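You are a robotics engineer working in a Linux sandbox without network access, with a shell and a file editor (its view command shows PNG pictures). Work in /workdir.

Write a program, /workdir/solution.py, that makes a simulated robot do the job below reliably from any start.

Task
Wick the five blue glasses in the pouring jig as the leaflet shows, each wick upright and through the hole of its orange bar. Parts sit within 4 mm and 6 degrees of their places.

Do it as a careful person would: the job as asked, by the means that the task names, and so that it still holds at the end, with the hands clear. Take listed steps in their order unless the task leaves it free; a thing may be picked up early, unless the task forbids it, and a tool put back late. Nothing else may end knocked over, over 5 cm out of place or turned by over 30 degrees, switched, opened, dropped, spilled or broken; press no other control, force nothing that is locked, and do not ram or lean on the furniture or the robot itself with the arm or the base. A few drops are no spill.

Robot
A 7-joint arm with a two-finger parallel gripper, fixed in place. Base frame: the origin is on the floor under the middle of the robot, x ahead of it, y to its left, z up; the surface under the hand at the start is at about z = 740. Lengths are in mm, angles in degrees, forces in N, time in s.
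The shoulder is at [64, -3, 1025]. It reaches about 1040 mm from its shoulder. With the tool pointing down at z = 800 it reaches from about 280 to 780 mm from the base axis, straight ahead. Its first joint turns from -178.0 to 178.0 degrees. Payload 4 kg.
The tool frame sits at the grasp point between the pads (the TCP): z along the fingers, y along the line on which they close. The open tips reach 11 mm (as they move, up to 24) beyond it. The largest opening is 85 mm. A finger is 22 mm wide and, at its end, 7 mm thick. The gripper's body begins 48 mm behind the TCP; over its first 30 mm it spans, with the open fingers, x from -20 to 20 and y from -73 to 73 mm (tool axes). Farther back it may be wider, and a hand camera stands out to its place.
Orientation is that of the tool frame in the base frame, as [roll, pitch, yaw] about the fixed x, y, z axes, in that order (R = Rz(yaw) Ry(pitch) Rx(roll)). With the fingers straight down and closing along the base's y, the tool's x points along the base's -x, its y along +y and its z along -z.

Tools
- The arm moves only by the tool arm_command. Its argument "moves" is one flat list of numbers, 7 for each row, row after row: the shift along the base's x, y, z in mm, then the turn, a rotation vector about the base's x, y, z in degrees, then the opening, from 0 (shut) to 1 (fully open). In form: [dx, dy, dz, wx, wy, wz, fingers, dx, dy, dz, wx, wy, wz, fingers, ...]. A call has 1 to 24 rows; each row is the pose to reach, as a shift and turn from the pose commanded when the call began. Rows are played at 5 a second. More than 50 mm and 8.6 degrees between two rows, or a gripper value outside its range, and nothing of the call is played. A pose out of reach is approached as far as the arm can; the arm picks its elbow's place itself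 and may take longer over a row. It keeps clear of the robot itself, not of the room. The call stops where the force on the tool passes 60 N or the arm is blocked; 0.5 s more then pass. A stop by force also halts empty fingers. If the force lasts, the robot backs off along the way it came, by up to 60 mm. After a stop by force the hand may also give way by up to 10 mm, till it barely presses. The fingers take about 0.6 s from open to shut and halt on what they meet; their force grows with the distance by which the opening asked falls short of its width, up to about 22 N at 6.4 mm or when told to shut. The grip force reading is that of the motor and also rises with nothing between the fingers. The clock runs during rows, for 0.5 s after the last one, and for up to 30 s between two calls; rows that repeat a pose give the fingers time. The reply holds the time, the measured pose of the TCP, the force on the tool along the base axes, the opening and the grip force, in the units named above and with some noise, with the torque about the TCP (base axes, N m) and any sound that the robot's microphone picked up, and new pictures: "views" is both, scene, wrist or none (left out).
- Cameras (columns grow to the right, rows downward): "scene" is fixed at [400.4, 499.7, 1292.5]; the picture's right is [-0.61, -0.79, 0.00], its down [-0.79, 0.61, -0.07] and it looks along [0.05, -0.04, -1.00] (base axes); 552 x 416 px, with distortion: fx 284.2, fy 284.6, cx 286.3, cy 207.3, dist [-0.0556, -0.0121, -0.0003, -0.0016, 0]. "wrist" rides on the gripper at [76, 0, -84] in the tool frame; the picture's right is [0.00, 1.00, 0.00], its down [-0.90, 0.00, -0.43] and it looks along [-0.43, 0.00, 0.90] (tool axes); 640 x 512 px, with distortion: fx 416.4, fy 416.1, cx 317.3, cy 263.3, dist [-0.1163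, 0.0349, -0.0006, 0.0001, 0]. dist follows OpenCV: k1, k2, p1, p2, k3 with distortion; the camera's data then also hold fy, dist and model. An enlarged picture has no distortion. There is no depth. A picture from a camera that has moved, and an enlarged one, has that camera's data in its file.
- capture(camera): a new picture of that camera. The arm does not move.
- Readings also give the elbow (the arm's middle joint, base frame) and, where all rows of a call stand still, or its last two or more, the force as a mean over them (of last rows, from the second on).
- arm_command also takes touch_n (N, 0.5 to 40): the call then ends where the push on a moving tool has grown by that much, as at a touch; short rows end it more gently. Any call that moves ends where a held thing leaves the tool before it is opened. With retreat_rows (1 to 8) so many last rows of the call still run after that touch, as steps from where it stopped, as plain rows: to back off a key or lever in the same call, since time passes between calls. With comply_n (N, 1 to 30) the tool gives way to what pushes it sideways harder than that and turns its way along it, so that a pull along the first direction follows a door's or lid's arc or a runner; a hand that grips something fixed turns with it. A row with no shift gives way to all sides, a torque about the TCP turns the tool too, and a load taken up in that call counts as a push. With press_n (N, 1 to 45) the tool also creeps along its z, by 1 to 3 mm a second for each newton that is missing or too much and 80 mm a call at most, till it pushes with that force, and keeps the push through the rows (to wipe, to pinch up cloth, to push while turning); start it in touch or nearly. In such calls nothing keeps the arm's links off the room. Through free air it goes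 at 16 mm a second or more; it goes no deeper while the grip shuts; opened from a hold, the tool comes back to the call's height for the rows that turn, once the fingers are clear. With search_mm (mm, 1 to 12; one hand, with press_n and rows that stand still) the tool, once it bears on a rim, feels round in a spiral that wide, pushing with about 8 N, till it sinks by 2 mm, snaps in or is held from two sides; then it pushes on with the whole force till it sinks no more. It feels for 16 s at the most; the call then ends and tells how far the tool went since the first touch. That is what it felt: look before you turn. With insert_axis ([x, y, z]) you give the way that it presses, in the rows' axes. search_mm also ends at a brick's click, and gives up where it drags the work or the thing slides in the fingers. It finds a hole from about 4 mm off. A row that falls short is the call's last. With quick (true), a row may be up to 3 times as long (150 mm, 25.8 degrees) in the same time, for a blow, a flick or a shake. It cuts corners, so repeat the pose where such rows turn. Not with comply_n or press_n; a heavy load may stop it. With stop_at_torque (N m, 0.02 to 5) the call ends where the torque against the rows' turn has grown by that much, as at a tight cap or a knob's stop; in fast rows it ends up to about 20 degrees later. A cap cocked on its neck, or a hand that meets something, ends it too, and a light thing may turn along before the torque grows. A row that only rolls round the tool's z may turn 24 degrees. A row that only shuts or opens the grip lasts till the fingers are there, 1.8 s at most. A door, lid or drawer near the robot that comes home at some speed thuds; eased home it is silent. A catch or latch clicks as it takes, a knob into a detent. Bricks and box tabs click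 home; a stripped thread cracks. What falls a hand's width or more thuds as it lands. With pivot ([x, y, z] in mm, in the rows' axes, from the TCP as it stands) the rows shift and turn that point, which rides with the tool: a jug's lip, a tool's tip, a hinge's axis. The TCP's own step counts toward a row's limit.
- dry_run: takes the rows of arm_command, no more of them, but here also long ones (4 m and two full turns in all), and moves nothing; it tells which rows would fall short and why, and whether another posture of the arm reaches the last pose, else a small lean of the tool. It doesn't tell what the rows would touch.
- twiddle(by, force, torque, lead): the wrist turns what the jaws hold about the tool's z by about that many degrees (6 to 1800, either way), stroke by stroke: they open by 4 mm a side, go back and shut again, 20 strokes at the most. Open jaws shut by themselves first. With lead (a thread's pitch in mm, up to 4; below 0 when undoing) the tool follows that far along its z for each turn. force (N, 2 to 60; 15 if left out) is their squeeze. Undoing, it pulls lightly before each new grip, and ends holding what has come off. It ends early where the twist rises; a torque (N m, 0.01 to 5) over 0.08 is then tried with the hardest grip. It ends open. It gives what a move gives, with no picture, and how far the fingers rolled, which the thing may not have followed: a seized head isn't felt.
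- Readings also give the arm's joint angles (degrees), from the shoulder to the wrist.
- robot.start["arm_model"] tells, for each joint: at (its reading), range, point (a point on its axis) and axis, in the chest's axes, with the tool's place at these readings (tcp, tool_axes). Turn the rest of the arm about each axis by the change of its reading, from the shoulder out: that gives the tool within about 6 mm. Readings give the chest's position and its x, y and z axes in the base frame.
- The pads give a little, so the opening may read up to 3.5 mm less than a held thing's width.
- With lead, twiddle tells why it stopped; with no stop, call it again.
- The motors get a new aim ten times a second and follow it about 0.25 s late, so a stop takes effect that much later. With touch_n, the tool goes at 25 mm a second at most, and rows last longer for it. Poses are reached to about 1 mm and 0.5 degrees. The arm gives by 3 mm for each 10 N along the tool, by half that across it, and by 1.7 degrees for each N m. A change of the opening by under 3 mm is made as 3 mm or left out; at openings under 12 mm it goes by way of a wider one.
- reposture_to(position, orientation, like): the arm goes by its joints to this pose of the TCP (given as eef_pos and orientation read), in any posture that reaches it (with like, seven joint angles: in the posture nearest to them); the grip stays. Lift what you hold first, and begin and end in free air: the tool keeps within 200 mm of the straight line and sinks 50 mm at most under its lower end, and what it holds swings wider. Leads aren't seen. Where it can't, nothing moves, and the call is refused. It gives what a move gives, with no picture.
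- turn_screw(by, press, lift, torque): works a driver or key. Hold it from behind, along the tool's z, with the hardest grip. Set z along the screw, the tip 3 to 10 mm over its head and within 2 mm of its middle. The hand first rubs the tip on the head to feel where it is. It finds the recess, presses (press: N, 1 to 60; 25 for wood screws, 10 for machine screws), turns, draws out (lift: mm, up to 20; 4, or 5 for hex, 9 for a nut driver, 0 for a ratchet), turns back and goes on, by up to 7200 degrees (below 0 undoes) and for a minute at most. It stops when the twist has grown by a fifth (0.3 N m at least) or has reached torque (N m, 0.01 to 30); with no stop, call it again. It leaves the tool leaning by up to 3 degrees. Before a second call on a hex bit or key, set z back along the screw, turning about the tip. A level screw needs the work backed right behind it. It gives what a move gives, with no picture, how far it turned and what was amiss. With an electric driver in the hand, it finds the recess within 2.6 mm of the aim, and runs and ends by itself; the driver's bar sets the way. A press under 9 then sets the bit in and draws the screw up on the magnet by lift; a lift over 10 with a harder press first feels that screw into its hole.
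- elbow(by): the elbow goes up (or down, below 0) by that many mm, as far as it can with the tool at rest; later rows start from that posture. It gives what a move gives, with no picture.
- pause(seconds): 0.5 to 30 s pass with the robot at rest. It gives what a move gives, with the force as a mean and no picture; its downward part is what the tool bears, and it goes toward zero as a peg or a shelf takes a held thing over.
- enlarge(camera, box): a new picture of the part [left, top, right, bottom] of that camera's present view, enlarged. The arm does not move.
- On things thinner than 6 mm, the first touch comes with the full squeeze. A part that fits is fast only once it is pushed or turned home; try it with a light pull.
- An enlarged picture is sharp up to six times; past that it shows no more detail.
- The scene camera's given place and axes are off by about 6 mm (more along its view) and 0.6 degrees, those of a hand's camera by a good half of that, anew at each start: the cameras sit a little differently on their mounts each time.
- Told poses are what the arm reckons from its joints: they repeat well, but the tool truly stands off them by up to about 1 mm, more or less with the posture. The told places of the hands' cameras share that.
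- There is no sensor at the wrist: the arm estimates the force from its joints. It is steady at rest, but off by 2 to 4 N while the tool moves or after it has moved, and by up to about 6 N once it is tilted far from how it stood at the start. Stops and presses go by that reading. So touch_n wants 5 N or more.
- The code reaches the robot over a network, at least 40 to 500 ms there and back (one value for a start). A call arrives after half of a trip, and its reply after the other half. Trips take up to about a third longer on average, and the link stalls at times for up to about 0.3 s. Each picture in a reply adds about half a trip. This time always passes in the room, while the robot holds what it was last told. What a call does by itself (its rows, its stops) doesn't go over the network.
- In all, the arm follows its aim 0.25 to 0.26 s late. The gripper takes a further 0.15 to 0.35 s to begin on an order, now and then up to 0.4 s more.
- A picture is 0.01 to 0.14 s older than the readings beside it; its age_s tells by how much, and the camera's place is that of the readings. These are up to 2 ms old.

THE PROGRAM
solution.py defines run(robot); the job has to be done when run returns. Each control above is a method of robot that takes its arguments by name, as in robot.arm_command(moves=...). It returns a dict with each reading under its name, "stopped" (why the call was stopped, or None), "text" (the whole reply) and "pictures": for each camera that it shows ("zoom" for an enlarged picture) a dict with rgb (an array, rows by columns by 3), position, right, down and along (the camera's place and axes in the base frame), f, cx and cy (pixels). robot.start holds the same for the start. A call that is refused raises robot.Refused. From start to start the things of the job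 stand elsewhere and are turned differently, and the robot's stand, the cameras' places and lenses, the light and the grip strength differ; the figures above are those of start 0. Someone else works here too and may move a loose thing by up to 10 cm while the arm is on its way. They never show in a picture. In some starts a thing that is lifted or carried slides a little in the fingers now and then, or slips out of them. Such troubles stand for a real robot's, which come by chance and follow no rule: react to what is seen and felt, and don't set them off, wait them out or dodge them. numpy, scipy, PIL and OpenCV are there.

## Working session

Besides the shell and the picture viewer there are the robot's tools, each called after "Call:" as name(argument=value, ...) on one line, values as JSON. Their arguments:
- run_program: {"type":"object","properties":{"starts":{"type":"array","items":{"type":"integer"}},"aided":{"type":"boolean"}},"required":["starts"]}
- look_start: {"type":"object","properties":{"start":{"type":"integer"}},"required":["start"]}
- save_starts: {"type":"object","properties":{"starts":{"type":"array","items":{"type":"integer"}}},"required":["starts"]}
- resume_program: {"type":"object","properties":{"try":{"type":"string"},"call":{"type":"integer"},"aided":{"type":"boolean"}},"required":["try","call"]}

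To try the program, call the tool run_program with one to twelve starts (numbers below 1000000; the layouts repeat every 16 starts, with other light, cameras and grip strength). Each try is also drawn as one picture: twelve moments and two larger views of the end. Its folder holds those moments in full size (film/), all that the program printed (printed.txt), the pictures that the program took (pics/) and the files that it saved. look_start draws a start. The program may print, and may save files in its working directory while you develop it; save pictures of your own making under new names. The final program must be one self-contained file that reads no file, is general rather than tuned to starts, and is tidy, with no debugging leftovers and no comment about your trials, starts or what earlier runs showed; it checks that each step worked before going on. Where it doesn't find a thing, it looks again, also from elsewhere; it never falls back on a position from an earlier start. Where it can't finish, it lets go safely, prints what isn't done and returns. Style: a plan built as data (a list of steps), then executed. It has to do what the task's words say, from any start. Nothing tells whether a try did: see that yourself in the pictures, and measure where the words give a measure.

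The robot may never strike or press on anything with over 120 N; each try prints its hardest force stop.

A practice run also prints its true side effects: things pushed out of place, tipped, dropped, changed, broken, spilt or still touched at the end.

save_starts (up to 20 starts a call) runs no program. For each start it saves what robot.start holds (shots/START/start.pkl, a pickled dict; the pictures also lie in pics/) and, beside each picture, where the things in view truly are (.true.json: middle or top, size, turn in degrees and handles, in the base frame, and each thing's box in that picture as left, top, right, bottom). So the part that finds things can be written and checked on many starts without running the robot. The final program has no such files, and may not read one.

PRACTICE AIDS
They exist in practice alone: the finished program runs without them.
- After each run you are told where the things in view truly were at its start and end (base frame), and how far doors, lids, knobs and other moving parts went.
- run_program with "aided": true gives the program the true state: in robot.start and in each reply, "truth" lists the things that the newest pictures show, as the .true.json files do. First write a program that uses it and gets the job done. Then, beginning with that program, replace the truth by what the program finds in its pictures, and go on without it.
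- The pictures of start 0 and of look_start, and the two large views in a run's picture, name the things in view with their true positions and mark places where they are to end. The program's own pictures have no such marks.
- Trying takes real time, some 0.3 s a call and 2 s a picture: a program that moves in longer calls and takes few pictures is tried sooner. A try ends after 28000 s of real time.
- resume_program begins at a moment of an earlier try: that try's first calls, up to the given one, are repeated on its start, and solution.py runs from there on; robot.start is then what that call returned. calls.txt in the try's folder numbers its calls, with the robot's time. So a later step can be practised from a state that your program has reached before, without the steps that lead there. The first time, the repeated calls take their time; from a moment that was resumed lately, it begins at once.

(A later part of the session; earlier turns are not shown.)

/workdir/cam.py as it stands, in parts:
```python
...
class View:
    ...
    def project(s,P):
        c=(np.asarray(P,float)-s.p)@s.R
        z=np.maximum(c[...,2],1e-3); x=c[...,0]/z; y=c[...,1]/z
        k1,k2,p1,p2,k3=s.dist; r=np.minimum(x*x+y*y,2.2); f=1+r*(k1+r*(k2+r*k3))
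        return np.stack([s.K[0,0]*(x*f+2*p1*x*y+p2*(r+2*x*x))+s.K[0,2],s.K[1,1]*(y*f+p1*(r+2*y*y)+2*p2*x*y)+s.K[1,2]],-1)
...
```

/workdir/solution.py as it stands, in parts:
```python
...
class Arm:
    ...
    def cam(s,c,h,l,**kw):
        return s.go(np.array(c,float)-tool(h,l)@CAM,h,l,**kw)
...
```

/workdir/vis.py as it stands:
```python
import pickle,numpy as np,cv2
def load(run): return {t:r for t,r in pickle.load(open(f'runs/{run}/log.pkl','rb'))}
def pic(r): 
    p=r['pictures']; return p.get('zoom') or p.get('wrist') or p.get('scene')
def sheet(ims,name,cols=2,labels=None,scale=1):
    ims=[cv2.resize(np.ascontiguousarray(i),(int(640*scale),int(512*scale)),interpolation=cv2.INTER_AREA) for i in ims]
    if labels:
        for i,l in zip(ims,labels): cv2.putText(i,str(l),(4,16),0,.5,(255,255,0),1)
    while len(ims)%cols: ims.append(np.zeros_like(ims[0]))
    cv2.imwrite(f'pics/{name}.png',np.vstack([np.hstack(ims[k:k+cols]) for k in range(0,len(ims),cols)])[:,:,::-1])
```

View /workdir/pics/a.png

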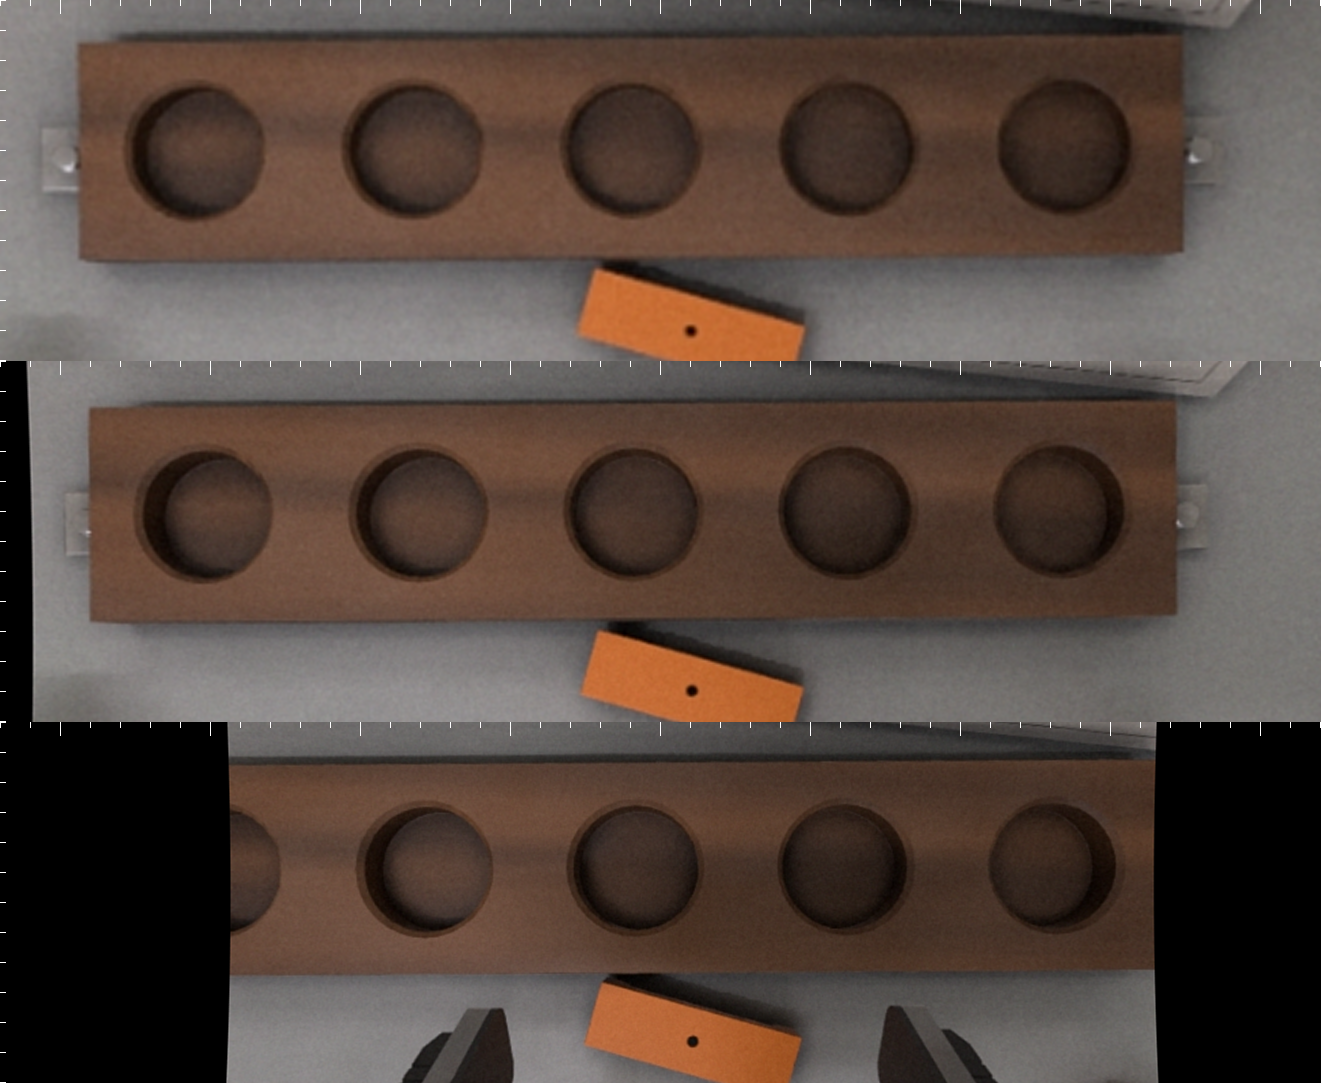

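```bash
cd /workdir; cat > base.py <<'E'
import numpy as np, cv2, pickle
from scipy.spatial.transform import Rotation as Rot
def rot(ax,a): return Rot.from_euler(ax,a,degrees=True).as_matrix()
DOWN=np.diag([1.,-1,-1])
def tool(head,lean=0,roll=0): return rot('z',head)@rot('y',-lean)@rot('x',roll)@DOWN
def wrap(a): return (a+180)%360-180
CAM=np.array([76,0,-84.])
SH=np.array([60,0,1025.]);UP,FO,HA=420.9,314.4,309.5
def joints(p,R):
    w=p-HA*R[:,2]-SH; d=np.linalg.norm(w)
    if not abs(UP-FO)<d<UP+FO: return None
    q1=np.degrees(np.arctan2(w[1],w[0])); q4=np.degrees(np.arccos((d*d-UP*UP-FO*FO)/(2*UP*FO)))
    q2=np.degrees(np.arccos(w[2]/d)-np.arccos((UP*UP+d*d-FO*FO)/(2*UP*d)))
    M=(rot('z',q1)@rot('y',q2+q4)).T@R
    q6=np.degrees(np.arccos(np.clip(M[2,2],-1,1))); q5=np.degrees(np.arctan2(M[1,2],M[0,2])); q7=np.degrees(np.arctan2(M[2,1],-M[2,0]))
    return np.array([q1,q2,0,q4,-q5,q6,wrap(180-q7)])
LOG=[]
def keep(tag,r):
    LOG.append((tag,r)); return r
def dump(): pickle.dump(LOG,open('log.pkl','wb'))
SHORT='out of reach, approached as far as the arm can'
class Arm:
    def __init__(s,robot):
        s.r=robot; s.g=min(1,robot.start['width']/85); s.a=np.array([180.,0,0]); s.note(robot.start)
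    def note(s,r):
        s.last=r; s.p=np.array(r['eef_pos'],float); s.R=rot('xyz',r['orientation'])
        h,l,ro=Rot.from_matrix(s.R@DOWN).as_euler('ZYX',degrees=True)
        s.a=np.array([s.a[0]+wrap(h-s.a[0]),-l,ro])
    def go(s,p=None,h=None,l=None,g=None,step=45,ang=8,hold=0,roll=0,**kw):
        p=s.p if p is None else np.array(p,float); a=np.array([s.a[0] if h is None else h,s.a[1] if l is None else l,roll]); g=s.g if g is None else g
        n=int(max(1,np.ceil(np.linalg.norm(p-s.p)/step),np.ceil(np.linalg.norm(a-s.a)/ang)))
        way=[(s.p+(p-s.p)*k/n,s.a+(a-s.a)*k/n) for k in range(1,n+1)]
        for q,b in way:
            j=joints(q,tool(*b))
            if j is None or j[3]>140 or j[5]<14: raise RuntimeError(f'bad way {q} {b} {j}')
        way+=[way[-1]]*hold
        while way:
            part,way=way[:20],way[20:]
            rows=[list(q-s.p)+list(Rot.from_matrix(tool(*b)@s.R.T).as_rotvec(degrees=True))+[g] for q,b in part]
            k=kw if not way else {a:b for a,b in kw.items() if a!='views'}
            r=s.r.arm_command(moves=[float(x) for row in rows for x in row],**k)
            s.g=g; s.a=part[-1][1]; s.note(r)
            if SHORT in r: raise RuntimeError(r[SHORT])
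            if r['stopped']:
                print('STOP',r['stopped'],r['eef_pos'],r['wrist_force']); return r
        return r
    def grip(s,w,n=3,**kw):
        s.g=w/85; r=s.r.arm_command(moves=[0,0,0,0,0,0,s.g]*n,**kw); s.note(r); return r
    def aim(s,t,d,h,l,**kw):
        R=tool(h,l); return s.go(np.array(t,float)-R@(CAM+d*np.array([-.43,0,.903])),h,l,**kw)
def brief(r): return ' '.join(str(r.get(k)) for k in('t','eef_pos','orientation','wrist_force','width','gripper_force','joint angles'))
def guarded(f):
    def run(robot):
        try: f(robot)
        finally: dump()
    return run
E
python3 -c "
from base import *
print(joints(np.array([320.1,330.6,982.3]),tool(180)).round(1), joints(np.array([245.4,485.4,1061.7]),tool(45,25)).round(1), joints(np.array([626.5, 103.8, 1061.4]),tool(45,25)).round(1))
import pickle
for i in (2,4,6): print(pickle.load(open(f'shots/{i}/start.pkl','rb'))['pictures']['scene']['position'])
"; python3 -c "
import json
for t in json.load(open('/workdir/shots/2/pics/000_scene.true.json'))['things']: print(t['name'],t['centre'],t['yaw'])"
```

```text
[ 51.8  18.7   0.   96.   -0.   65.2 128.2] [ 76.7  14.1   0.   92.7  16.2  52.7 -39.2] [  1.4  23.4   0.   79.3 -19.7  60.1  50.9]
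[ 402.1 -496.1 1294.6]
[ 399.2  497.2 1453.3]
[ 399.1  498.  1452.9]
blue flower glass [289.0, 524.0, 770.0] -12.0
long wick [623.0, 86.0, 794.0] -45.0
centring bar [283.0, 421.0, 747.0] 44.0
blue flower glass [313.0, 752.0, 770.0] 178.0
long wick [653.0, 115.0, 794.0] -45.0
centring bar [437.0, 287.0, 747.0] 173.0
blue flower glass [339.0, 653.0, 770.0] 5.0
long wick [682.0, 145.0, 794.0] -45.0
centring bar [519.0, 181.0, 747.0] -20.0
blue flower glass [243.0, 688.0, 770.0] -103.0
long wick [712.0, 175.0, 794.0] -45.0
centring bar [558.0, 44.0, 747.0] -125.0
blue flower glass [168.0, 505.0, 770.0] 60.0
long wick [742.0, 204.0, 794.0] -45.0
centring bar [724.0, 257.0, 747.0] 121.0
wicking leaflet [594.0, 493.0, 883.0] -47.0
```

```bash
cd /workdir; cat > exp3.py <<'E'
@guarded
def run(robot):
    a=Arm(robot); keep('start',robot.start)
    sc=View(robot.start['pictures']['scene'])
    def zoom_on(tag,cam,v,P,k):
        u=v.project(np.array(P,float)); H,W=v.rgb.shape[:2]; w,h=W/k,H/k
        x=np.clip(u[0]-w/2,0,W-w); y=np.clip(u[1]-h/2,0,H-h)
        return keep(tag,robot.enlarge(camera=cam,box=[int(x),int(y),int(x+w),int(y+h)]))
    def shot(tag,t,d,h,l,k=None):
        r=keep(tag,a.aim(t,d,h,l,hold=4,views='wrist')); print(tag,brief(r))
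        if k: zoom_on(tag+'z','wrist',View(r['pictures']['wrist']),t,k)
    a.go([420,50,1000],90,0)
    for tag,h,w in (('x85',0,85),('y85',90,85),('y50',90,50),('y24',90,24),('y0',90,0)):
        a.go([420,50,900],h,0,w/85,hold=5); print(tag,brief(a.last))
        zoom_on(tag,'scene',sc,[420,50,1000],2.6)
    a.go([420,50,1000],g=1)
    b=[519,181,755]
    for i,(h,l,d) in enumerate([(20,0,260),(110,0,260),(160,0,260),(80,15,380),(-60,0,260),(-120,0,260),(-60,25,300),(20,12,200)]):
        shot(f'c{i}',b,d,h,l,2.5)
    a.go(a.p+[0,0,100])
    shot('w0',[682,145,790],260,45,15,2)
    shot('w1',[682,145,790],260,-45,10,2)
    a.go(a.p+[0,0,60])
    shot('j0',[490,376,760],330,45,15)
    shot('j1',[490,376,760],260,135,0,2)
    shot('g0',[289,524,800],250,45,20,3)
    shot('g1',[289,524,800],220,135,0,3)
    shot('g2',[289,524,800],220,-20,0,3)
E
cat base.py cam.py exp3.py > solution.py
```

```text
(no output)
```

Call:
run_program(starts=[2], aided=true)

```text
start 2: the program ran to its end; ended at 101 s after 45 calls; force stops 0; side effects: none; picture: runs/005_start2/film.png
truly, at the start (base frame, mm): blue flower glass middle [289.0, 524.0, 770.0], turned -12.0 degrees; long wick middle [623.0, 86.0, 794.0], turned -45.0 degrees; centring bar middle [283.0, 421.0, 747.0], turned 44.0 degrees; blue flower glass middle [313.0, 752.0, 770.0], turned 178.0 degrees; long wick middle [653.0, 115.0, 794.0], turned -45.0 degrees; centring bar middle [437.0, 287.0, 747.0], turned 173.0 degrees; blue flower glass middle [339.0, 653.0, 770.0], turned 5.0 degrees; long wick middle [682.0, 145.0, 794.0], turned -45.0 degrees; centring bar middle [519.0, 181.0, 747.0], turned -20.0 degrees; blue flower glass middle [243.0, 688.0, 770.0], turned -103.0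 degrees; long wick middle [712.0, 175.0, 794.0], turned -45.0 degrees; centring bar middle [558.0, 44.0, 747.0], turned -125.0 degrees; blue flower glass middle [168.0, 505.0, 770.0], turned 60.0 degrees; long wick middle [742.0, 204.0, 794.0], turned -45.0 degrees; centring bar middle [724.0, 257.0, 747.0], turned 121.0 degrees; wicking leaflet middle [594.0, 493.0, 883.0], turned -47.0 degrees
truly, at the end (base frame, mm): blue flower glass middle [289.0, 524.0, 770.0], turned -12.0 degrees; long wick middle [623.0, 86.0, 794.0], turned -45.0 degrees; centring bar middle [283.0, 421.0, 747.0], turned 44.0 degrees; blue flower glass middle [313.0, 752.0, 770.0], turned 178.0 degrees; long wick middle [653.0, 115.0, 794.0], turned -45.0 degrees; centring bar middle [437.0, 287.0, 747.0], turned 173.0 degrees; blue flower glass middle [339.0, 653.0, 770.0], turned 5.0 degrees; long wick middle [682.0, 145.0, 794.0], turned -45.0 degrees; centring bar middle [519.0, 181.0, 747.0], turned -20.0 degrees; blue flower glass middle [243.0, 688.0, 770.0], turned -103.0 degrees; long wick middle [712.0, 175.0, 794.0], turned -45.0 degrees; centring bar middle [558.0, 44.0, 747.0], turned -125.0 degrees; blue flower glass middle [168.0, 505.0, 770.0], turned 60.0 degrees; long wick middle [742.0, 204.0, 794.0], turned -45.0 degrees; centring bar middle [724.0, 257.0, 747.0], turned 121.0 degrees; wicking leaflet middle [594.0, 493.0, 883.0], turned -47.0 degrees
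x85 7.6 [419.5, 50.4, 899.2] [180.0, 0.3, 0.1] [1.1, -1.1, 0.9] 85.1 0.1 [17.1, 18.7, 12.0, 114.7, -5.2, 47.4, -2.1]
y85 12.6 [420.7, 50.6, 900.5] [-180.0, -0.2, 90.1] [0.5, -0.3, 0.5] 85.1 0.1 [1.7, 18.8, -7.5, 114.2, 3.1, 47.1, 79.2]
y50 15.3 [420.3, 49.6, 899.4] [179.9, -0.2, 90.1] [0.9, 0.4, 0.7] 50.4 0.2 [1.6, 18.9, -7.5, 114.4, 3.1, 46.9, 79.3]
y24 18.1 [419.4, 50.2, 900.4] [-179.8, 0.3, 90.1] [0.8, 0.0, -0.4] 24.4 0.0 [2.1, 18.9, -7.4, 114.1, 3.5, 47.4, 78.5]
y0 20.9 [420.4, 49.7, 899.5] [179.9, -0.2, 90.1] [-0.1, 0.1, 0.1] 0.0 22.0 [1.6, 18.9, -7.5, 114.4, 3.1, 46.9, 79.2]
c0 26.7 [553.1, 193.2, 905.2] [-179.8, 0.5, 20.3] [0.1, -1.5, 0.5] 85.1 0.0 [24.6, 37.0, 6.0, 80.8, -4.3, 62.9, 2.4]
c1 31.7 [507.0, 214.7, 906.4] [179.9, -0.5, 110.0] [1.1, -0.9, -0.3] 85.1 0.0 [13.8, 34.1, -18.3, 88.2, 11.3, 59.3, 75.1]
c2 35.8 [485.0, 192.9, 905.3] [179.9, 0.2, 159.9] [1.0, 0.8, 0.1] 85.1 0.1 [3.7, 33.3, -31.9, 94.2, 20.1, 58.1, 117.8]
c3 40.6 [522.2, 197.7, 1028.2] [-179.8, -15.0, 80.0] [0.2, 0.5, 0.5] 85.1 0.0 [1.7, 24.2, -19.6, 82.7, -5.7, 67.3, 62.7]
c4 47.7 [536.4, 149.8, 905.9] [-179.9, -0.2, -60.1] [0.3, 0.0, 0.4] 85.1 0.1 [29.2, 33.6, 18.8, 88.5, -11.7, 59.7, -67.5]
c5 52.0 [501.7, 149.9, 905.8] [-179.7, 0.2, -119.6] [2.1, -0.6, -0.6] 85.1 0.1 [41.3, 31.7, 34.4, 96.1, -20.3, 58.2, -119.7]
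c6 56.4 [502.9, 208.3, 947.0] [179.8, -25.1, -60.2] [0.1, -2.4, -0.7] 85.1 0.0 [58.5, 33.8, 29.4, 88.1, 10.3, 63.7, -98.2]
c7 61.2 [509.9, 177.6, 852.2] [-179.9, -12.1, 19.8] [0.4, 0.2, 0.0] 85.1 0.1 [15.4, 30.4, -8.5, 108.1, 9.4, 30.0, -10.2]
w0 66.2 [679.1, 141.8, 944.1] [179.9, -14.7, 45.0] [0.7, 0.5, -0.6] 85.1 0.0 [-0.9, 41.9, -19.0, 68.1, 5.5, 59.1, 30.6]
w1 71.3 [688.9, 138.9, 944.8] [180.0, -10.3, -44.6] [-0.2, 0.1, -0.3] 85.1 0.1 [21.6, 47.0, 11.8, 54.9, 0.2, 73.3, -58.6]
j0 77.7 [496.1, 381.9, 983.5] [-180.0, -14.9, 44.7] [1.1, -0.8, 0.3] 85.1 0.2 [31.8, 30.2, -14.1, 80.7, 8.1, 55.1, -2.2]
j1 82.0 [464.6, 401.3, 911.0] [179.9, 0.0, 135.2] [1.1, -0.3, 0.8] 85.1 0.1 [28.2, 45.9, -33.4, 70.0, 24.7, 70.9, 73.8]
g0 87.0 [275.6, 510.3, 944.2] [-179.8, -20.1, 45.0] [0.6, 0.4, 0.1] 85.1 0.1 [74.1, 26.7, 3.4, 95.1, 10.9, 40.5, -33.5]
g1 92.0 [275.6, 537.7, 914.2] [-180.0, 0.3, 134.9] [0.6, -0.9, 0.6] 85.1 0.1 [56.0, 45.4, -25.1, 67.1, 18.8, 71.5, 54.4]
g2 99.5 [306.9, 516.7, 914.2] [-179.9, -0.2, -20.0] [-1.6, 0.9, -0.4] 85.1 0.2 [70.4, 41.7, 11.4, 70.3, -7.9, 68.6, -78.9]
```

```bash
cd /workdir; python3 -c "
from vis import *; from cam import *
L=load('005_start2')
ims=[]
for t in ('x85','y85','y50','y24','y0'):
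    v=View(pic(L[t])); 
    x,z=np.meshgrid(np.arange(-110,110,.7),np.arange(260,-50,-.7))
    uv=v.project(np.stack([420+x,50+0*x,900+z],-1)).astype(np.float32)
    im=cv2.remap(v.rgb,uv[...,0],uv[...,1],cv2.INTER_CUBIC); im=(255*(im/255.)**.6).astype(np.uint8)
    for k in range(-100,101,20): im[::6,int((k+110)/.7)]=(255,0,0) if k else (0,255,0)
    for k in range(-40,260,20): im[int((260-k)/.7),::6]=(255,0,0) if k else (0,255,0)
    ims.append(im)
cv2.imwrite('pics/a.png',np.hstack(ims)[:,:,::-1])
T=['w0z','w1z','j1z','g0z','g1z','c7z']
sheet([pic(L[t])['rgb'] for t in T],'b',3,T,.8)
"
```

```text
(no output)
```

View /workdir/pics/a.png

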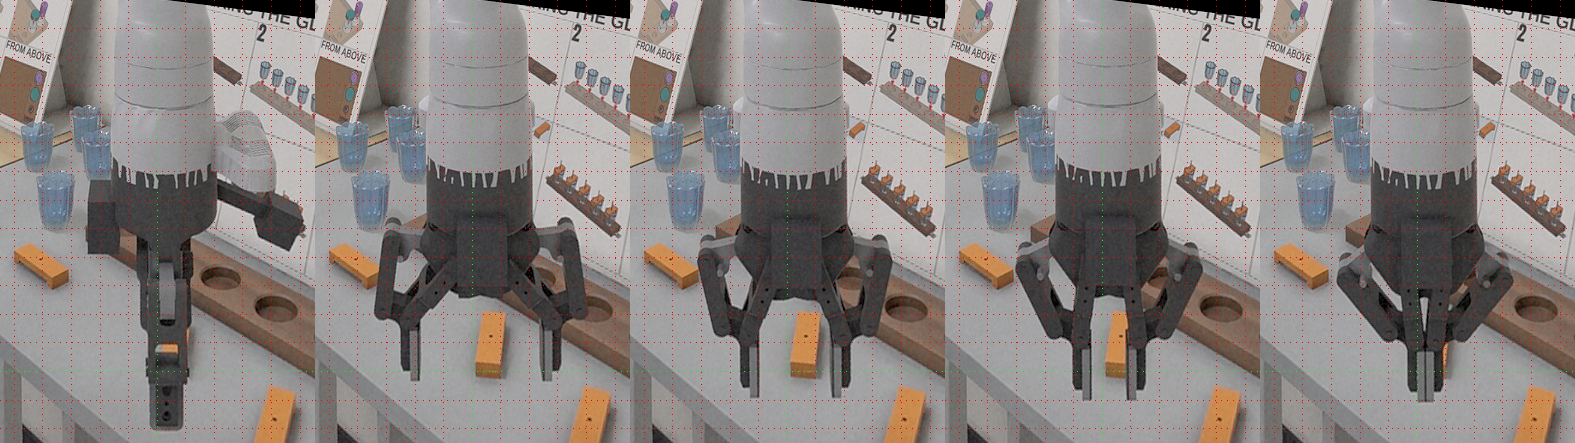

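View /workdir/pics/b.png

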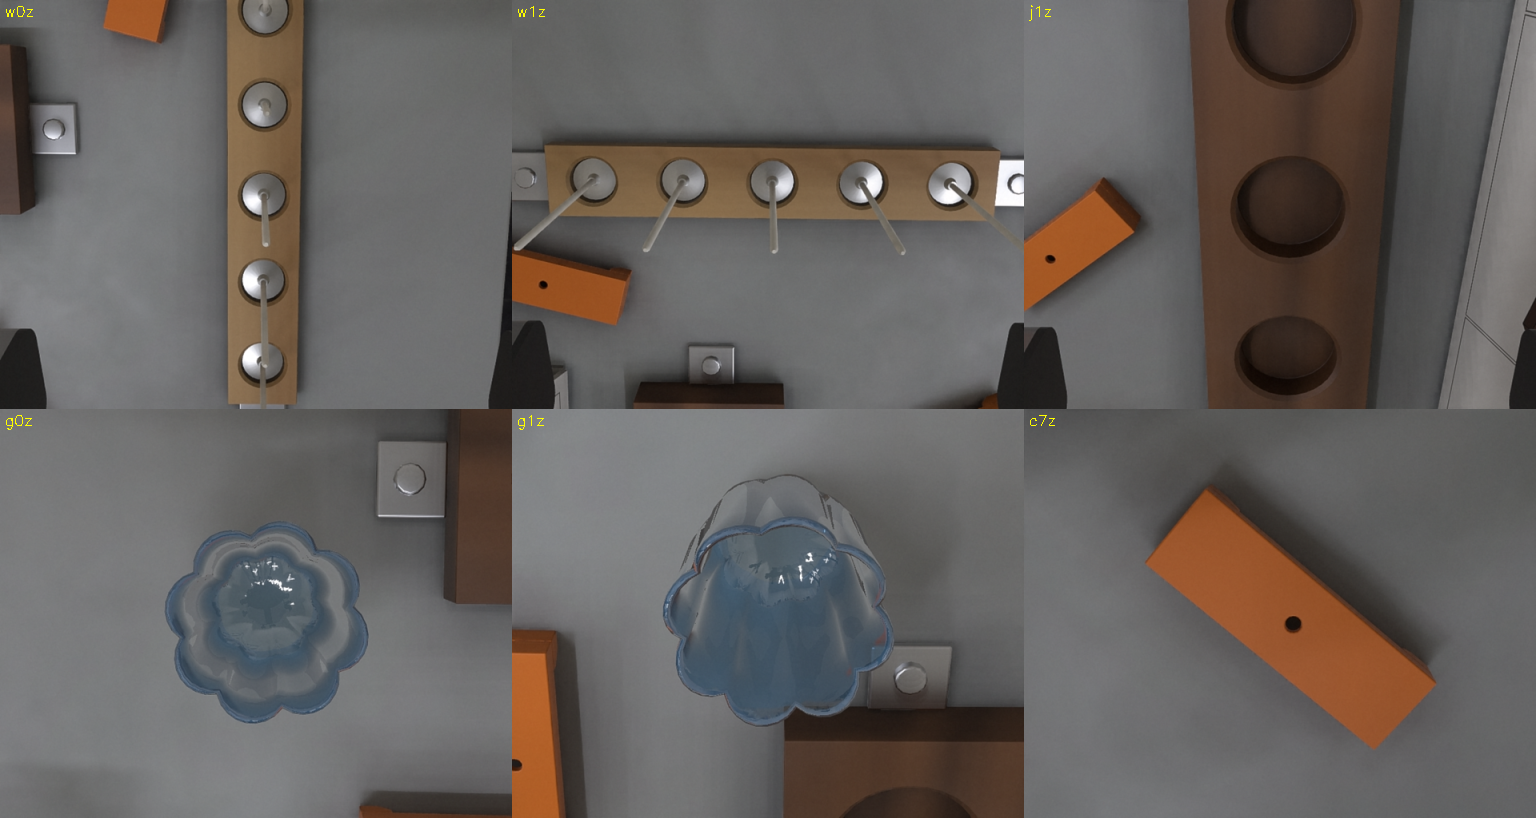

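```bash
cd /workdir; cat > fit0.py <<'E'
from vis import *; from cam import *
from scipy.ndimage import map_coordinates, gaussian_filter1d
def rot(ax,a): return Rot.from_euler(ax,a,degrees=True).as_matrix()
def chan(v,kind):
    c=v.__dict__.setdefault('_c',{})
    if kind not in c:
        f=v.rgb.astype(np.float32); c[kind]=cv2.GaussianBlur({'warm':f[...,0]-f[...,2],'red':f[...,0]}[kind],(0,0),.8)
    return c[kind]
def seek(v,kind,P,T,N,reach,least):
    uv=v.project(P); t=v.project(P+.5*T)-uv; scale=2*np.linalg.norm(t,axis=1); t/=np.linalg.norm(t,axis=1)[:,None]
    n=np.stack([t[:,1],-t[:,0]],1); n*=np.sign(np.sum(n*(v.project(P+.5*N)-uv),1))[:,None]
    r=max(2.5,reach*np.median(scale)); s=np.arange(-r,r+.01,.5)
    q=uv[:,None,None]+s[None,:,None,None]*n[:,None,None]+np.arange(-2,3)[None,None,:,None]*t[:,None,None]
    prof=map_coordinates(chan(v,kind),[q[...,1],q[...,0]],order=1,cval=np.nan).mean(2)
    ok=~np.isnan(prof).any(1); g=-gaussian_filter1d(np.nan_to_num(prof),1.2,order=1,axis=1,mode='nearest')*2
    k=np.clip(g.argmax(1),1,len(s)-2); i=np.arange(len(k)); a,b,c=g[i,k-1],g[i,k],g[i,k+1]
    ok&=(b>=a)&(b>=c)&(b>least)
    off=s[k]+.25*(a-c)/np.minimum(a-2*b+c,-1e-6)
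    return uv+off[:,None]*n,n,scale,ok
def box_edges(cam,L,W,H,n=40,span=.94):
    out=[]
    for ax,half,oth in((0,L/2,W/2),(1,W/2,L/2)):
        for sg in(-1,1):
            m=max(8,int(n*oth/(L/2))); P=np.zeros((m,3)); P[:,ax]=sg*half; P[:,1-ax]=np.linspace(-1,1,m)*oth*span
            N=np.zeros((m,3)); N[:,ax]=sg; T=np.zeros((m,3)); T[:,1-ax]=1
            low=np.full(m,float(cam[ax]*sg>half))
            out.append((P/[L/2,W/2,1],T,N,low))
    return [np.concatenate(x) for x in zip(*out)]
def circle(n):
    a=np.linspace(0,2*np.pi,n,endpoint=False); N=np.stack([np.cos(a),np.sin(a),0*a],1); return N,np.stack([-N[:,1],N[:,0],0*a],1)
def solve(L,tags,jig0,bars0,freef=False,show=None):
    err=np.zeros(6); V=[View(pic(L[t]),err) for t in tags]; K0=[v.K.copy() for v in V]
    # x: err6,f, jig xyz yaw, L,W,H,pitch,r, bar L,W,plate,hole, barz, bars(x,y,yaw)
    x=np.r_[np.zeros(7),jig0,378,75,20,74.5,23.8,76,24,8,2.3,755,np.ravel(bars0)]
    sig=np.r_[10,10,20,1,1,1,.03 if freef else 1e-6,[50]*4,[10]*5,2,2,3,1,20,[20]*np.size(bars0)]; x0=x.copy()
    def setc(x):
        err[:]=x[:6]
        for v,K in zip(V,K0): v.K[0,0]=K[0,0]*(1+x[6]); v.K[1,1]=K[1,1]*(1+x[6])
    def groups(x,v):
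        G=[]; Rj=rot('z',x[10]); cam=(v.p-x[7:10])@Rj
        U,T,N,low=box_edges(cam,*x[11:14],60)
        G.append(('jig','warm',lambda x,U=U,low=low:(U*[x[11]/2,x[12]/2,0]-np.outer(low,[0,0,x[13]]))@rot('z',x[10]).T+x[7:10],T@Rj.T,N@Rj.T,3))
        C,CT=circle(40); k=np.repeat(np.arange(-2,3),40); C=np.tile(C,(5,1)); CT=np.tile(CT,(5,1))
        G.append(('seat','red',lambda x,C=C,k=k:(C*x[15]+np.outer(k,[x[14],0,0]))@rot('z',x[10]).T+x[7:10],CT@Rj.T,-C@Rj.T,1))
        for b in range(len(bars0)):
            o=21+3*b; Rb=rot('z',x[o+2]); c=np.r_[x[o:o+2],x[20]]; cam=(v.p-c)@Rb
            U,T,N,low=box_edges(cam,76,24,15,24,.85); keep=~((low>0)&(abs(U[:,0])>.55)&(abs(U[:,0])<1))
            U,T,N,low=U[keep],T[keep],N[keep],low[keep]; end=abs(U[:,0])==1
            G.append(('bar','warm',lambda x,U=U,low=low,end=end,o=o:(U*[x[16]/2,x[17]/2,0]-np.outer(low*np.where(end,15,x[18]),[0,0,1]))@rot('z',x[o+2]).T+np.r_[x[o:o+2],x[20]],T@Rb.T,N@Rb.T,8))
            C,CT=circle(16)
            if v.K[0,0]/np.linalg.norm(cam)>3: G.append(('hole','red',lambda x,C=C,o=o:C*x[19]+np.r_[x[o:o+2],x[20]],CT,-C,6))
        return G
    for reach in(9,7,4,2,1.2,.8,.8):
        setc(x); obs=[]
        for v,t in zip(V,tags):
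            for name,kind,f,T,N,least in groups(x,v):
                if name in('seat','hole') and reach>1.3: continue
                P=f(x); q,n,sc,ok=seek(v,kind,P,T,N,reach,least); ok&=((P-v.p)@v.R[:,2]>50)
                if ok.sum()>5: obs.append((v,f,q[ok],n[ok],sc[ok],ok,t,name))
        def parts(x):
            setc(x); return [np.sum((v.project(f(x)[ok])-q)*n,1)/sc for v,f,q,n,sc,ok,*_ in obs]
        s=max(.4,reach/4)
        x=least_squares(lambda x:np.r_[np.concatenate(parts(x))/s,(x-x0)/sig],x,loss='soft_l1',x_scale=sig,max_nfev=15).x
    np.set_printoptions(suppress=True,precision=2,linewidth=200)
    print('err',x[:6],'f',x[6]*100,'% jig',x[7:11],'dims',x[11:16],'bar',x[16:21]); print(x[21:].reshape(-1,3).tolist())
    if show:
        for o,r in zip(obs,parts(x)): print(o[-2],o[-1],len(r),round(np.median(r),2),round(np.median(abs(r)),2),end=' | ')
    return x,V
if __name__=='__main__':
    L=load('005_start2'); T=[t for t in L if t[0] in 'cj' or t in('w0','w1','g0','g1','g2')]
    for ff in(0,1): x,V=solve(L,T,[486,376,760,-45],[[519,181,70],[437,287,83],[283,421,134],[558,44,-35]],ff,ff==0)
    L=load('004_start0'); T=['s0','s1','s2','j0','j1','j1z','j2','j2z','j3','j3z','b0','b0z','b1','b1z']
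    for ff in(0,1): x,V=solve(L,T,[490,376,755,-45],[[526,166,23],[461,320,119],[284,366,72],[329,612,55]],ff)
E
time python3 fit0.py
```

```text
err [-1.67 -2.22 -0.35  0.13  0.07 -0.29] f -8.472849592281154e-07 % jig [492.17 377.61 755.53 -45.08] dims [380.86  75.36  16.65  74.77  22.94] bar [ 75.53  24.05   0.29   2.03 752.31]
[[519.2684528626328, 179.56926132679473, 69.74236808047326], [437.96326821681424, 286.306341399273, 82.5393823550383], [283.63780105516736, 420.31169454183197, 133.7325588700781], [558.4202429022226, 43.46575547564294, -35.20346087624754]]
c0 jig 67 -0.07 0.09 | c0 seat 101 0.27 0.52 | c0 bar 54 0.05 0.08 | c0 bar 51 0.12 0.15 | c0 bar 54 -0.06 0.14 | c0z bar 54 0.09 0.09 | c0z hole 16 0.09 0.21 | c1 jig 55 -0.48 0.48 | c1 seat 78 -0.07 0.26 | c1 bar 54 0.06 0.14 | c1 bar 40 -0.1 0.1 | c1 bar 54 -0.0 0.13 | c1z jig 7 0.19 0.19 | c1z bar 54 -0.01 0.11 | c1z hole 16 0.01 0.06 | c2 jig 66 -0.23 0.23 | c2 seat 96 -0.23 0.33 | c2 bar 54 -0.02 0.21 | c2 bar 54 0.16 0.21 | c2 bar 16 0.05 0.12 | c2z jig 12 0.08 0.13 | c2z bar 54 0.09 0.15 | c2z hole 16 0.03 0.25 | c3 jig 96 0.75 0.75 | c3 seat 138 0.18 0.52 | c3 bar 54 0.11 0.17 | c3 bar 54 -0.16 0.16 | c3 bar 38 -0.06 0.14 | c3 bar 54 0.14 0.22 | c3z jig 20 0.37 0.37 | c3z seat 15 0.26 0.35 | c3z bar 54 -0.06 0.12 | c3z bar 31 0.0 0.16 | c4 jig 73 0.05 0.22 | c4 seat 113 -0.27 0.38 | c4 bar 54 0.08 0.1 | c4 bar 54 0.18 0.18 | c4 bar 35 -0.18 0.18 | c4z jig 16 -0.22 0.22 | c4z bar 54 -0.15 0.15 | c4z hole 16 0.01 0.17 | c5 jig 89 -0.68 0.68 | c5 seat 124 -0.27 0.43 | c5 bar 54 -0.1 0.13 | c5 bar 39 0.2 0.24 | c5 bar 54 -0.06 0.06 | c5z jig 14 -0.22 0.24 | c5z bar 54 0.08 0.09 | c5z hole 16 -0.17 0.21 | c6 jig 59 0.21 0.29 | c6 seat 81 0.35 0.5 | c6 bar 64 -0.17 0.17 | c6 bar 54 -0.01 0.04 | c6 bar 54 -0.11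 0.17 | c6z jig 14 -0.04 0.06 | c6z seat 8 0.8 0.8 | c6z bar 64 -0.15 0.17 | c6z hole 16 -0.08 0.12 | c7 jig 40 0.21 0.24 | c7 seat 69 0.82 0.82 | c7 bar 54 -0.07 0.14 | c7 bar 42 0.15 0.15 | c7 bar 42 0.04 0.06 | c7z bar 54 0.06 0.1 | c7z hole 16 0.07 0.13 | w0 jig 41 -0.07 0.13 | w0 seat 64 1.1 1.1 | w0 bar 20 0.13 0.13 | w0 bar 8 0.15 0.18 | w0 bar 53 0.02 0.19 | w1 jig 41 -0.38 0.62 | w1 seat 63 0.25 0.64 | w1 bar 46 0.34 0.37 | w1 bar 53 0.09 0.1 | j0 jig 142 0.11 0.29 | j0 seat 200 0.42 0.51 | j0 bar 53 -0.07 0.09 | j0 bar 15 -0.02 0.07 | j0 bar 20 0.12 0.15 | j1 jig 119 -0.06 0.1 | j1 seat 179 -0.32 0.41 | j1 bar 35 0.23 0.24 | j1 bar 52 0.08 0.15 | j1 bar 10 0.56 0.56 | j1z jig 61 -0.02 0.07 | j1z seat 104 -0.04 0.17 | j1z bar 38 -0.04 0.05 | g0 jig 62 0.04 0.12 | g0 seat 94 -0.37 0.43 | g0 bar 7 0.07 0.07 | g0 bar 54 -0.09 0.14 | g1 jig 82 0.24 0.39 | g1 seat 120 -0.42 0.42 | g1 bar 33 0.1 0.12 | g1 bar 54 -0.15 0.23 | g2 jig 31 0.04 0.07 | g2 seat 40 -0.14 0.43 | g2 bar 54 -0.0 0.09 | err [-1.65 -2.07  0.39  0.16  0.07 -0.29] f -0.28428939225998995 % jig [492.16 377.62 755.66 -45.09] dims [380.89  75.35  16.67  74.78  22.95] bar [ 75.51  24.05   0.27   2.03 752.44]
[[519.2617762129071, 179.57186044505022, 69.74457295472351], [437.9713497460513, 286.2991803233391, 82.53246266514617], [283.6047908462409, 420.3559426082148, 133.73285998591345], [558.4147953387817, 43.48004245980829, -35.225505212951425]]
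err [ -1.81  -1.65 -10.87  -0.15   0.1    0.3 ] f -4.585523520177311e-06 % jig [491.9  378.7  755.59 -44.93] dims [381.85  75.6   16.87  74.95  22.98] bar [ 75.82  24.16   0.44   2.06 752.34]
[[526.8565017591097, 165.44044675894608, 22.6416651660863], [461.6209844889528, 319.4561583529094, 119.04430210653858], [284.2669166076975, 365.77382223577445, 71.348730899271], [329.2946036675423, 612.3259742599345, 55.092717740041934]]
err [-2.17 -2.1  -8.46 -0.18  0.09  0.3 ] f -0.6967949901439912 % jig [491.81 379.29 755.49 -44.94] dims [381.93  75.52  17.07  74.93  23.07] bar [ 75.75  24.16   0.36   2.05 752.34]
[[526.9090177589053, 165.98645524413067, 22.65969540648129], [461.6364685163863, 319.90301439802, 119.07445876581987], [284.2702066914319, 366.14834218348034, 71.53551593171566], [329.21042121034856, 613.1555068001433, 55.091924063139906]]
real	0m28.274s
user	0m43.583s
sys	0m0.291s
```

```bash
cd /workdir; cat > exp4.py <<'E'
@guarded
def run(robot):
    a=Arm(robot); keep('start',robot.start)
    sc=View(robot.start['pictures']['scene'])
    def zoom_on(tag,cam,v,P,k):
        u=v.project(np.array(P,float)); H,W=v.rgb.shape[:2]; w,h=W/k,H/k
        x=np.clip(u[0]-w/2,0,W-w); y=np.clip(u[1]-h/2,0,H-h)
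        return keep(tag,robot.enlarge(camera=cam,box=[int(x),int(y),int(x+w),int(y+h)]))
    def snap(tag,P=None,k=2):
        r=keep(tag,robot.capture(camera='wrist'))
        if P is not None: zoom_on(tag+'z','wrist',View(r['pictures']['wrist']),P,k)
        return r
    def tr(r,name,near):
        t=min([t for t in r['truth'] if name in t['name']],key=lambda t:np.linalg.norm(np.array(t['centre'])-near)); return t['centre'],t['yaw'],t['tilt'],t['foot_top_z']
    def touch(tag,dz):
        r=a.go(a.p-[0,0,dz],step=1.5,touch_n=5); print(tag,brief(r)); r=robot.pause(seconds=.6); print('   ',brief(r)); a.note(r)
    J=np.array([492.2,377.6,0]); U=np.array([1,-1,0])/2**.5; Z=lambda z:np.array([0,0,z])
    a.go([400,200,900],135,0,0)
    a.go([400,200,775]); touch('table',20); a.go(a.p+Z(60))
    a.go(J+U*37.5+Z(820),45+90); a.go(J+U*37.5+Z(790)); touch('jigtop',20); a.go(a.p+Z(20))
    a.go(J+Z(800)); a.go(J+Z(778)); touch('seat',20); a.go(a.p+Z(60))
    a.go([519,181,830],135); a.go([519,181,788]); touch('bar',20); a.go(a.p+Z(100),g=1)
    G=np.array([289,524,0.])
    a.go(G+Z(880),135); a.go(G+Z(796),step=20,hold=2); print('grip',brief(a.grip(0,6)))
    a.go(a.p+Z(70),step=15,hold=3); r=snap('gh',a.p-Z(20),1.6); print(brief(a.last),tr(r,'glass',a.p))
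    a.go(J+Z(866),step=25); a.go(J+Z(822),step=15,hold=3); r=snap('gh2',a.p-Z(20),1.6); print(brief(a.last),tr(r,'glass',a.p))
    touch('glass',33); a.grip(70,5); a.go(a.p+Z(100),hold=3); r=snap('gs',J+Z(790),3); print(tr(r,'glass',J+Z(770)))
    zoom_on('gss','scene',sc,J+Z(780),6)
    W=np.array([623,86,0.])
    a.go(W+Z(900),-60,g=25/85); a.go(W+Z(835),step=20,hold=3); snap('w0',W+Z(800),1.6); print('grip',brief(a.grip(0,6)))
    a.go(a.p+Z(90),step=15,hold=3); r=snap('wh',a.p-Z(50),1.6); print(brief(a.last),tr(r,'long',a.p))
    a.go(J+Z(925),-45,step=25,hold=3); r=snap('wh2',a.p-Z(80),2); print(brief(a.last),tr(r,'long',a.p))
    a.go(J+Z(860),step=15); touch('wick',28); r=snap('wh3',J+Z(780),2); print(tr(r,'long',a.p)); a.grip(20,5); a.go(a.p+Z(70),step=15,hold=3); r=snap('ws',J+Z(810),2.5); print(tr(r,'long',J+Z(800)))
    B=np.array([519,181,0.])
    a.go(B+Z(900),-20,g=1); a.go(B+Z(758),step=20,hold=3); snap('b0'); print('grip',brief(a.grip(0,6)))
    a.go(a.p+Z(90),step=15,hold=3); r=snap('bh',a.p-Z(5),1.3); print(brief(a.last),tr(r,'bar',a.p))
    a.go([430,50,950],0,hold=3); zoom_on('bside','scene',sc,a.p,6)
    a.go([430,50,950],-90,hold=3); zoom_on('bside2','scene',sc,a.p,6)
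    a.go([430,-50,1100],-90,40); a.go([430,-150,1150],-90,85,hold=3); zoom_on('bunder','scene',sc,a.p,6)
E
cat base.py cam.py exp4.py > solution.py; python3 -c "
from base import *
for p,h,l in (([430,-50,1100],-90,40),([430,-150,1150],-90,85)): print(joints(np.array(p),tool(h,l)))
from cam import *
import pickle
print(View(pickle.load(open('shots/2/start.pkl','rb'))['pictures']['scene']).project(np.array([[430,-150,1150.],[430,50,950],[430,-150,1000],[430,-100,1000]])))"
```

```text
[  21.92715264   13.70674555    0.           94.22957008   36.60571303
   89.56786506 -118.04242945]
[  23.1659851    25.9710617     0.          110.09729998   69.48507572
  102.07153185 -139.2861526 ]
[[168.48463826 123.06880609]
 [174.8213304  177.54432608]
 [194.27822152 217.80309488]
 [186.40652327 199.12917538]]
```

Call:
run_program(starts=[2], aided=true)

```text
start 2: the program ran to its end; ended at 129 s after 72 calls; force stops 0; side effects: wicking bar2 is still touched; picture: runs/006_start2/film.png
truly, at the start (base frame, mm): blue flower glass middle [289.0, 524.0, 770.0], turned -12.0 degrees; long wick middle [623.0, 86.0, 794.0], turned -45.0 degrees; centring bar middle [283.0, 421.0, 747.0], turned 44.0 degrees; blue flower glass middle [313.0, 752.0, 770.0], turned 178.0 degrees; long wick middle [653.0, 115.0, 794.0], turned -45.0 degrees; centring bar middle [437.0, 287.0, 747.0], turned 173.0 degrees; blue flower glass middle [339.0, 653.0, 770.0], turned 5.0 degrees; long wick middle [682.0, 145.0, 794.0], turned -45.0 degrees; centring bar middle [519.0, 181.0, 747.0], turned -20.0 degrees; blue flower glass middle [243.0, 688.0, 770.0], turned -103.0 degrees; long wick middle [712.0, 175.0, 794.0], turned -45.0 degrees; centring bar middle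 [558.0, 44.0, 747.0], turned -125.0 degrees; blue flower glass middle [168.0, 505.0, 770.0], turned 60.0 degrees; long wick middle [742.0, 204.0, 794.0], turned -45.0 degrees; centring bar middle [724.0, 257.0, 747.0], turned 121.0 degrees; wicking leaflet middle [594.0, 493.0, 883.0], turned -47.0 degrees
truly, at the end (base frame, mm): blue flower glass middle [492.0, 378.0, 776.0], turned -11.0 degrees; long wick middle [492.0, 378.0, 803.0], turned -27.0 degrees; centring bar middle [283.0, 421.0, 747.0], turned 44.0 degrees; blue flower glass middle [313.0, 752.0, 770.0], turned 178.0 degrees; long wick middle [653.0, 115.0, 794.0], turned -45.0 degrees; centring bar middle [437.0, 287.0, 747.0], turned 173.0 degrees; blue flower glass middle [339.0, 653.0, 770.0], turned 5.0 degrees; long wick middle [682.0, 145.0, 794.0], turned -45.0 degrees; centring bar middle [430.0, -160.0, 1148.0], turned -87.0 degrees; blue flower glass middle [243.0, 688.0, 770.0], turned -103.0 degrees; long wick middle [712.0, 175.0, 794.0], turned -45.0 degrees; centring bar middle [558.0, 44.0, 747.0], turned -125.0 degrees; blue flower glass middle [168.0, 505.0, 770.0], turned 60.0 degrees; long wick middle [742.0, 204.0, 794.0], turned -45.0 degrees; centring bar middle [724.0, 257.0, 747.0], turned 121.0 degrees
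6]
bar 31.1 [519.2, 182.2, 779.1] [-179.9, 0.0, 135.0] [1.1, -0.6, 0.6] 0.0 23.9 [15.3, 44.5, -9.8, 95.6, 10.6, 40.9, 104.7]
    32.6 [519.2, 182.2, 779.0] [-179.9, 0.0, 135.1] [1.0, -0.3, 0.4] 0.0 23.9 [15.3, 44.5, -9.8, 95.6, 10.6, 40.9, 104.7]
grip 42.2 [289.9, 523.4, 796.7] [-179.8, -0.1, 134.8] [-0.4, -0.3, 0.2] 49.3 29.8 [60.1, 50.7, -11.2, 76.9, 10.6, 53.6, 61.2]
44.7 [290.2, 523.5, 866.1] [-179.8, -0.1, 134.8] [-0.5, -0.7, -2.9] 49.3 30.5 [59.6, 45.5, -12.5, 73.2, 9.8, 62.5, 61.9] ([289.0, 524.0, 840.0], -11.0, 0, [810.0, 870.0])
51.1 [493.0, 377.4, 822.7] [-179.7, -0.1, 134.9] [-0.4, -0.6, -0.9] 49.3 29.1 [34.5, 49.1, -12.3, 74.9, 10.8, 57.5, 86.4] ([492.0, 378.0, 796.0], -11.0, 0, [766.0, 827.0])
STOP stopped in row 16: the force on the tool changed by as much as was asked; the commanded pose now lies on the row's line, as far along as the tool got [493.0, 377.1, 802.7] [1.1, -0.8, 1.9]
glass 56.5 [493.0, 377.1, 802.7] [179.8, 0.2, 134.9] [1.1, -0.8, 1.9] 49.3 30.0 [34.7, 50.3, -12.0, 76.6, 11.6, 54.1, 85.7]
    58.0 [493.0, 377.1, 802.7] [179.8, 0.2, 134.9] [1.3, -0.9, 1.7] 49.3 30.0 [34.7, 50.3, -12.0, 76.5, 11.6, 54.1, 85.7]
([492.0, 378.0, 776.0], -11.0, 0, [746.0, 806.0])
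grip 77.9 [622.6, 85.4, 835.0] [-179.8, 0.0, -59.9] [0.2, -0.1, 0.6] 2.5 23.9 [25.5, 49.0, 32.4, 77.5, -27.6, 61.1, -48.7]
80.6 [622.5, 85.6, 924.8] [179.7, 0.1, -60.0] [0.7, -0.7, -0.9] 2.5 23.8 [25.7, 43.5, 34.3, 70.1, -23.7, 73.6, -52.2] ([622.0, 85.0, 884.0], -44.0, 0, [834.0, 934.0])
86.1 [492.9, 377.4, 925.2] [180.0, 0.1, -45.2] [-0.4, -1.1, -0.2] 2.5 24.0 [56.7, 43.5, 31.8, 69.1, -22.4, 73.3, -70.9] ([493.0, 377.0, 884.0], -28.0, 0, [834.0, 934.0])
STOP stopped in row 15: the force on the tool changed by as much as was asked; the commanded pose now lies on the row's line, as far along as the tool got [491.9, 377.7, 844.0] [1.1, -0.2, 0.6]
wick 93.2 [491.9, 377.7, 844.0] [180.0, 0.1, -45.2] [1.1, -0.2, 0.6] 2.5 24.7 [56.2, 48.4, 29.4, 75.5, -24.7, 62.4, -68.9]
    94.7 [492.0, 377.8, 844.0] [180.0, 0.1, -45.2] [1.2, 0.0, 0.3] 2.5 24.7 [56.2, 48.4, 29.4, 75.5, -24.7, 62.4, -68.9]
([492.0, 378.0, 803.0], -27.0, 0, [753.0, 853.0])
([492.0, 378.0, 803.0], -27.0, 0, [753.0, 853.0])
grip 110.9 [519.8, 180.6, 757.8] [179.7, 0.3, -20.0] [0.4, -0.4, 0.4] 75.9 29.5 [33.7, 47.2, 19.8, 96.6, -22.4, 40.5, -22.4]
113.6 [519.9, 180.9, 847.7] [179.8, 0.3, -20.0] [0.5, -2.2, -1.9] 75.9 29.9 [35.8, 38.5, 23.1, 93.2, -17.9, 52.4, -26.0] ([519.0, 181.0, 837.0], -20.0, 0, [830.0, 845.0])
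```

```bash
cd /workdir; head -12 runs/006_start2/printed.txt | grep -v STOP | cut -c1-90; python3 -c "
from vis import *; from cam import *
L=load('006_start2')
T=['gh','gh2','gsz','w0','wh','wh2z','wh3z','wsz','bh','bside','bside2','bunder']
sheet([pic(L[t])['rgb'] for t in T],'b',3,T,.8)
"
```

```text
table 6.4 [400.1, 200.0, 764.0] [179.8, 0.1, 135.1] [1.3, -0.6, 2.4] 0.0 24.2 [25.3, 38.2,
    7.9 [400.1, 200.0, 764.0] [179.8, 0.1, 135.1] [1.2, -0.6, 2.2] 0.0 24.1 [25.4, 38.2, -
jigtop 14.6 [519.3, 351.0, 783.9] [179.6, 0.2, 135.1] [0.5, -0.4, 2.4] 0.0 23.9 [33.0, 51.
    16.1 [519.4, 351.1, 783.9] [179.6, 0.2, 135.1] [0.5, -0.3, 2.0] 0.0 23.8 [33.0, 51.8, 
seat 22.3 [492.6, 377.5, 770.4] [180.0, 0.2, 134.9] [0.2, -0.3, 2.1] 0.0 24.4 [36.7, 52.9,
    23.8 [492.7, 377.6, 770.4] [180.0, 0.2, 134.9] [0.5, 0.0, 1.5] 0.0 24.2 [36.8, 52.9, -
bar 31.1 [519.2, 182.2, 779.1] [-179.9, 0.0, 135.0] [1.1, -0.6, 0.6] 0.0 23.9 [15.3, 44.5,
    32.6 [519.2, 182.2, 779.0] [-179.9, 0.0, 135.1] [1.0, -0.3, 0.4] 0.0 23.9 [15.3, 44.5,
```

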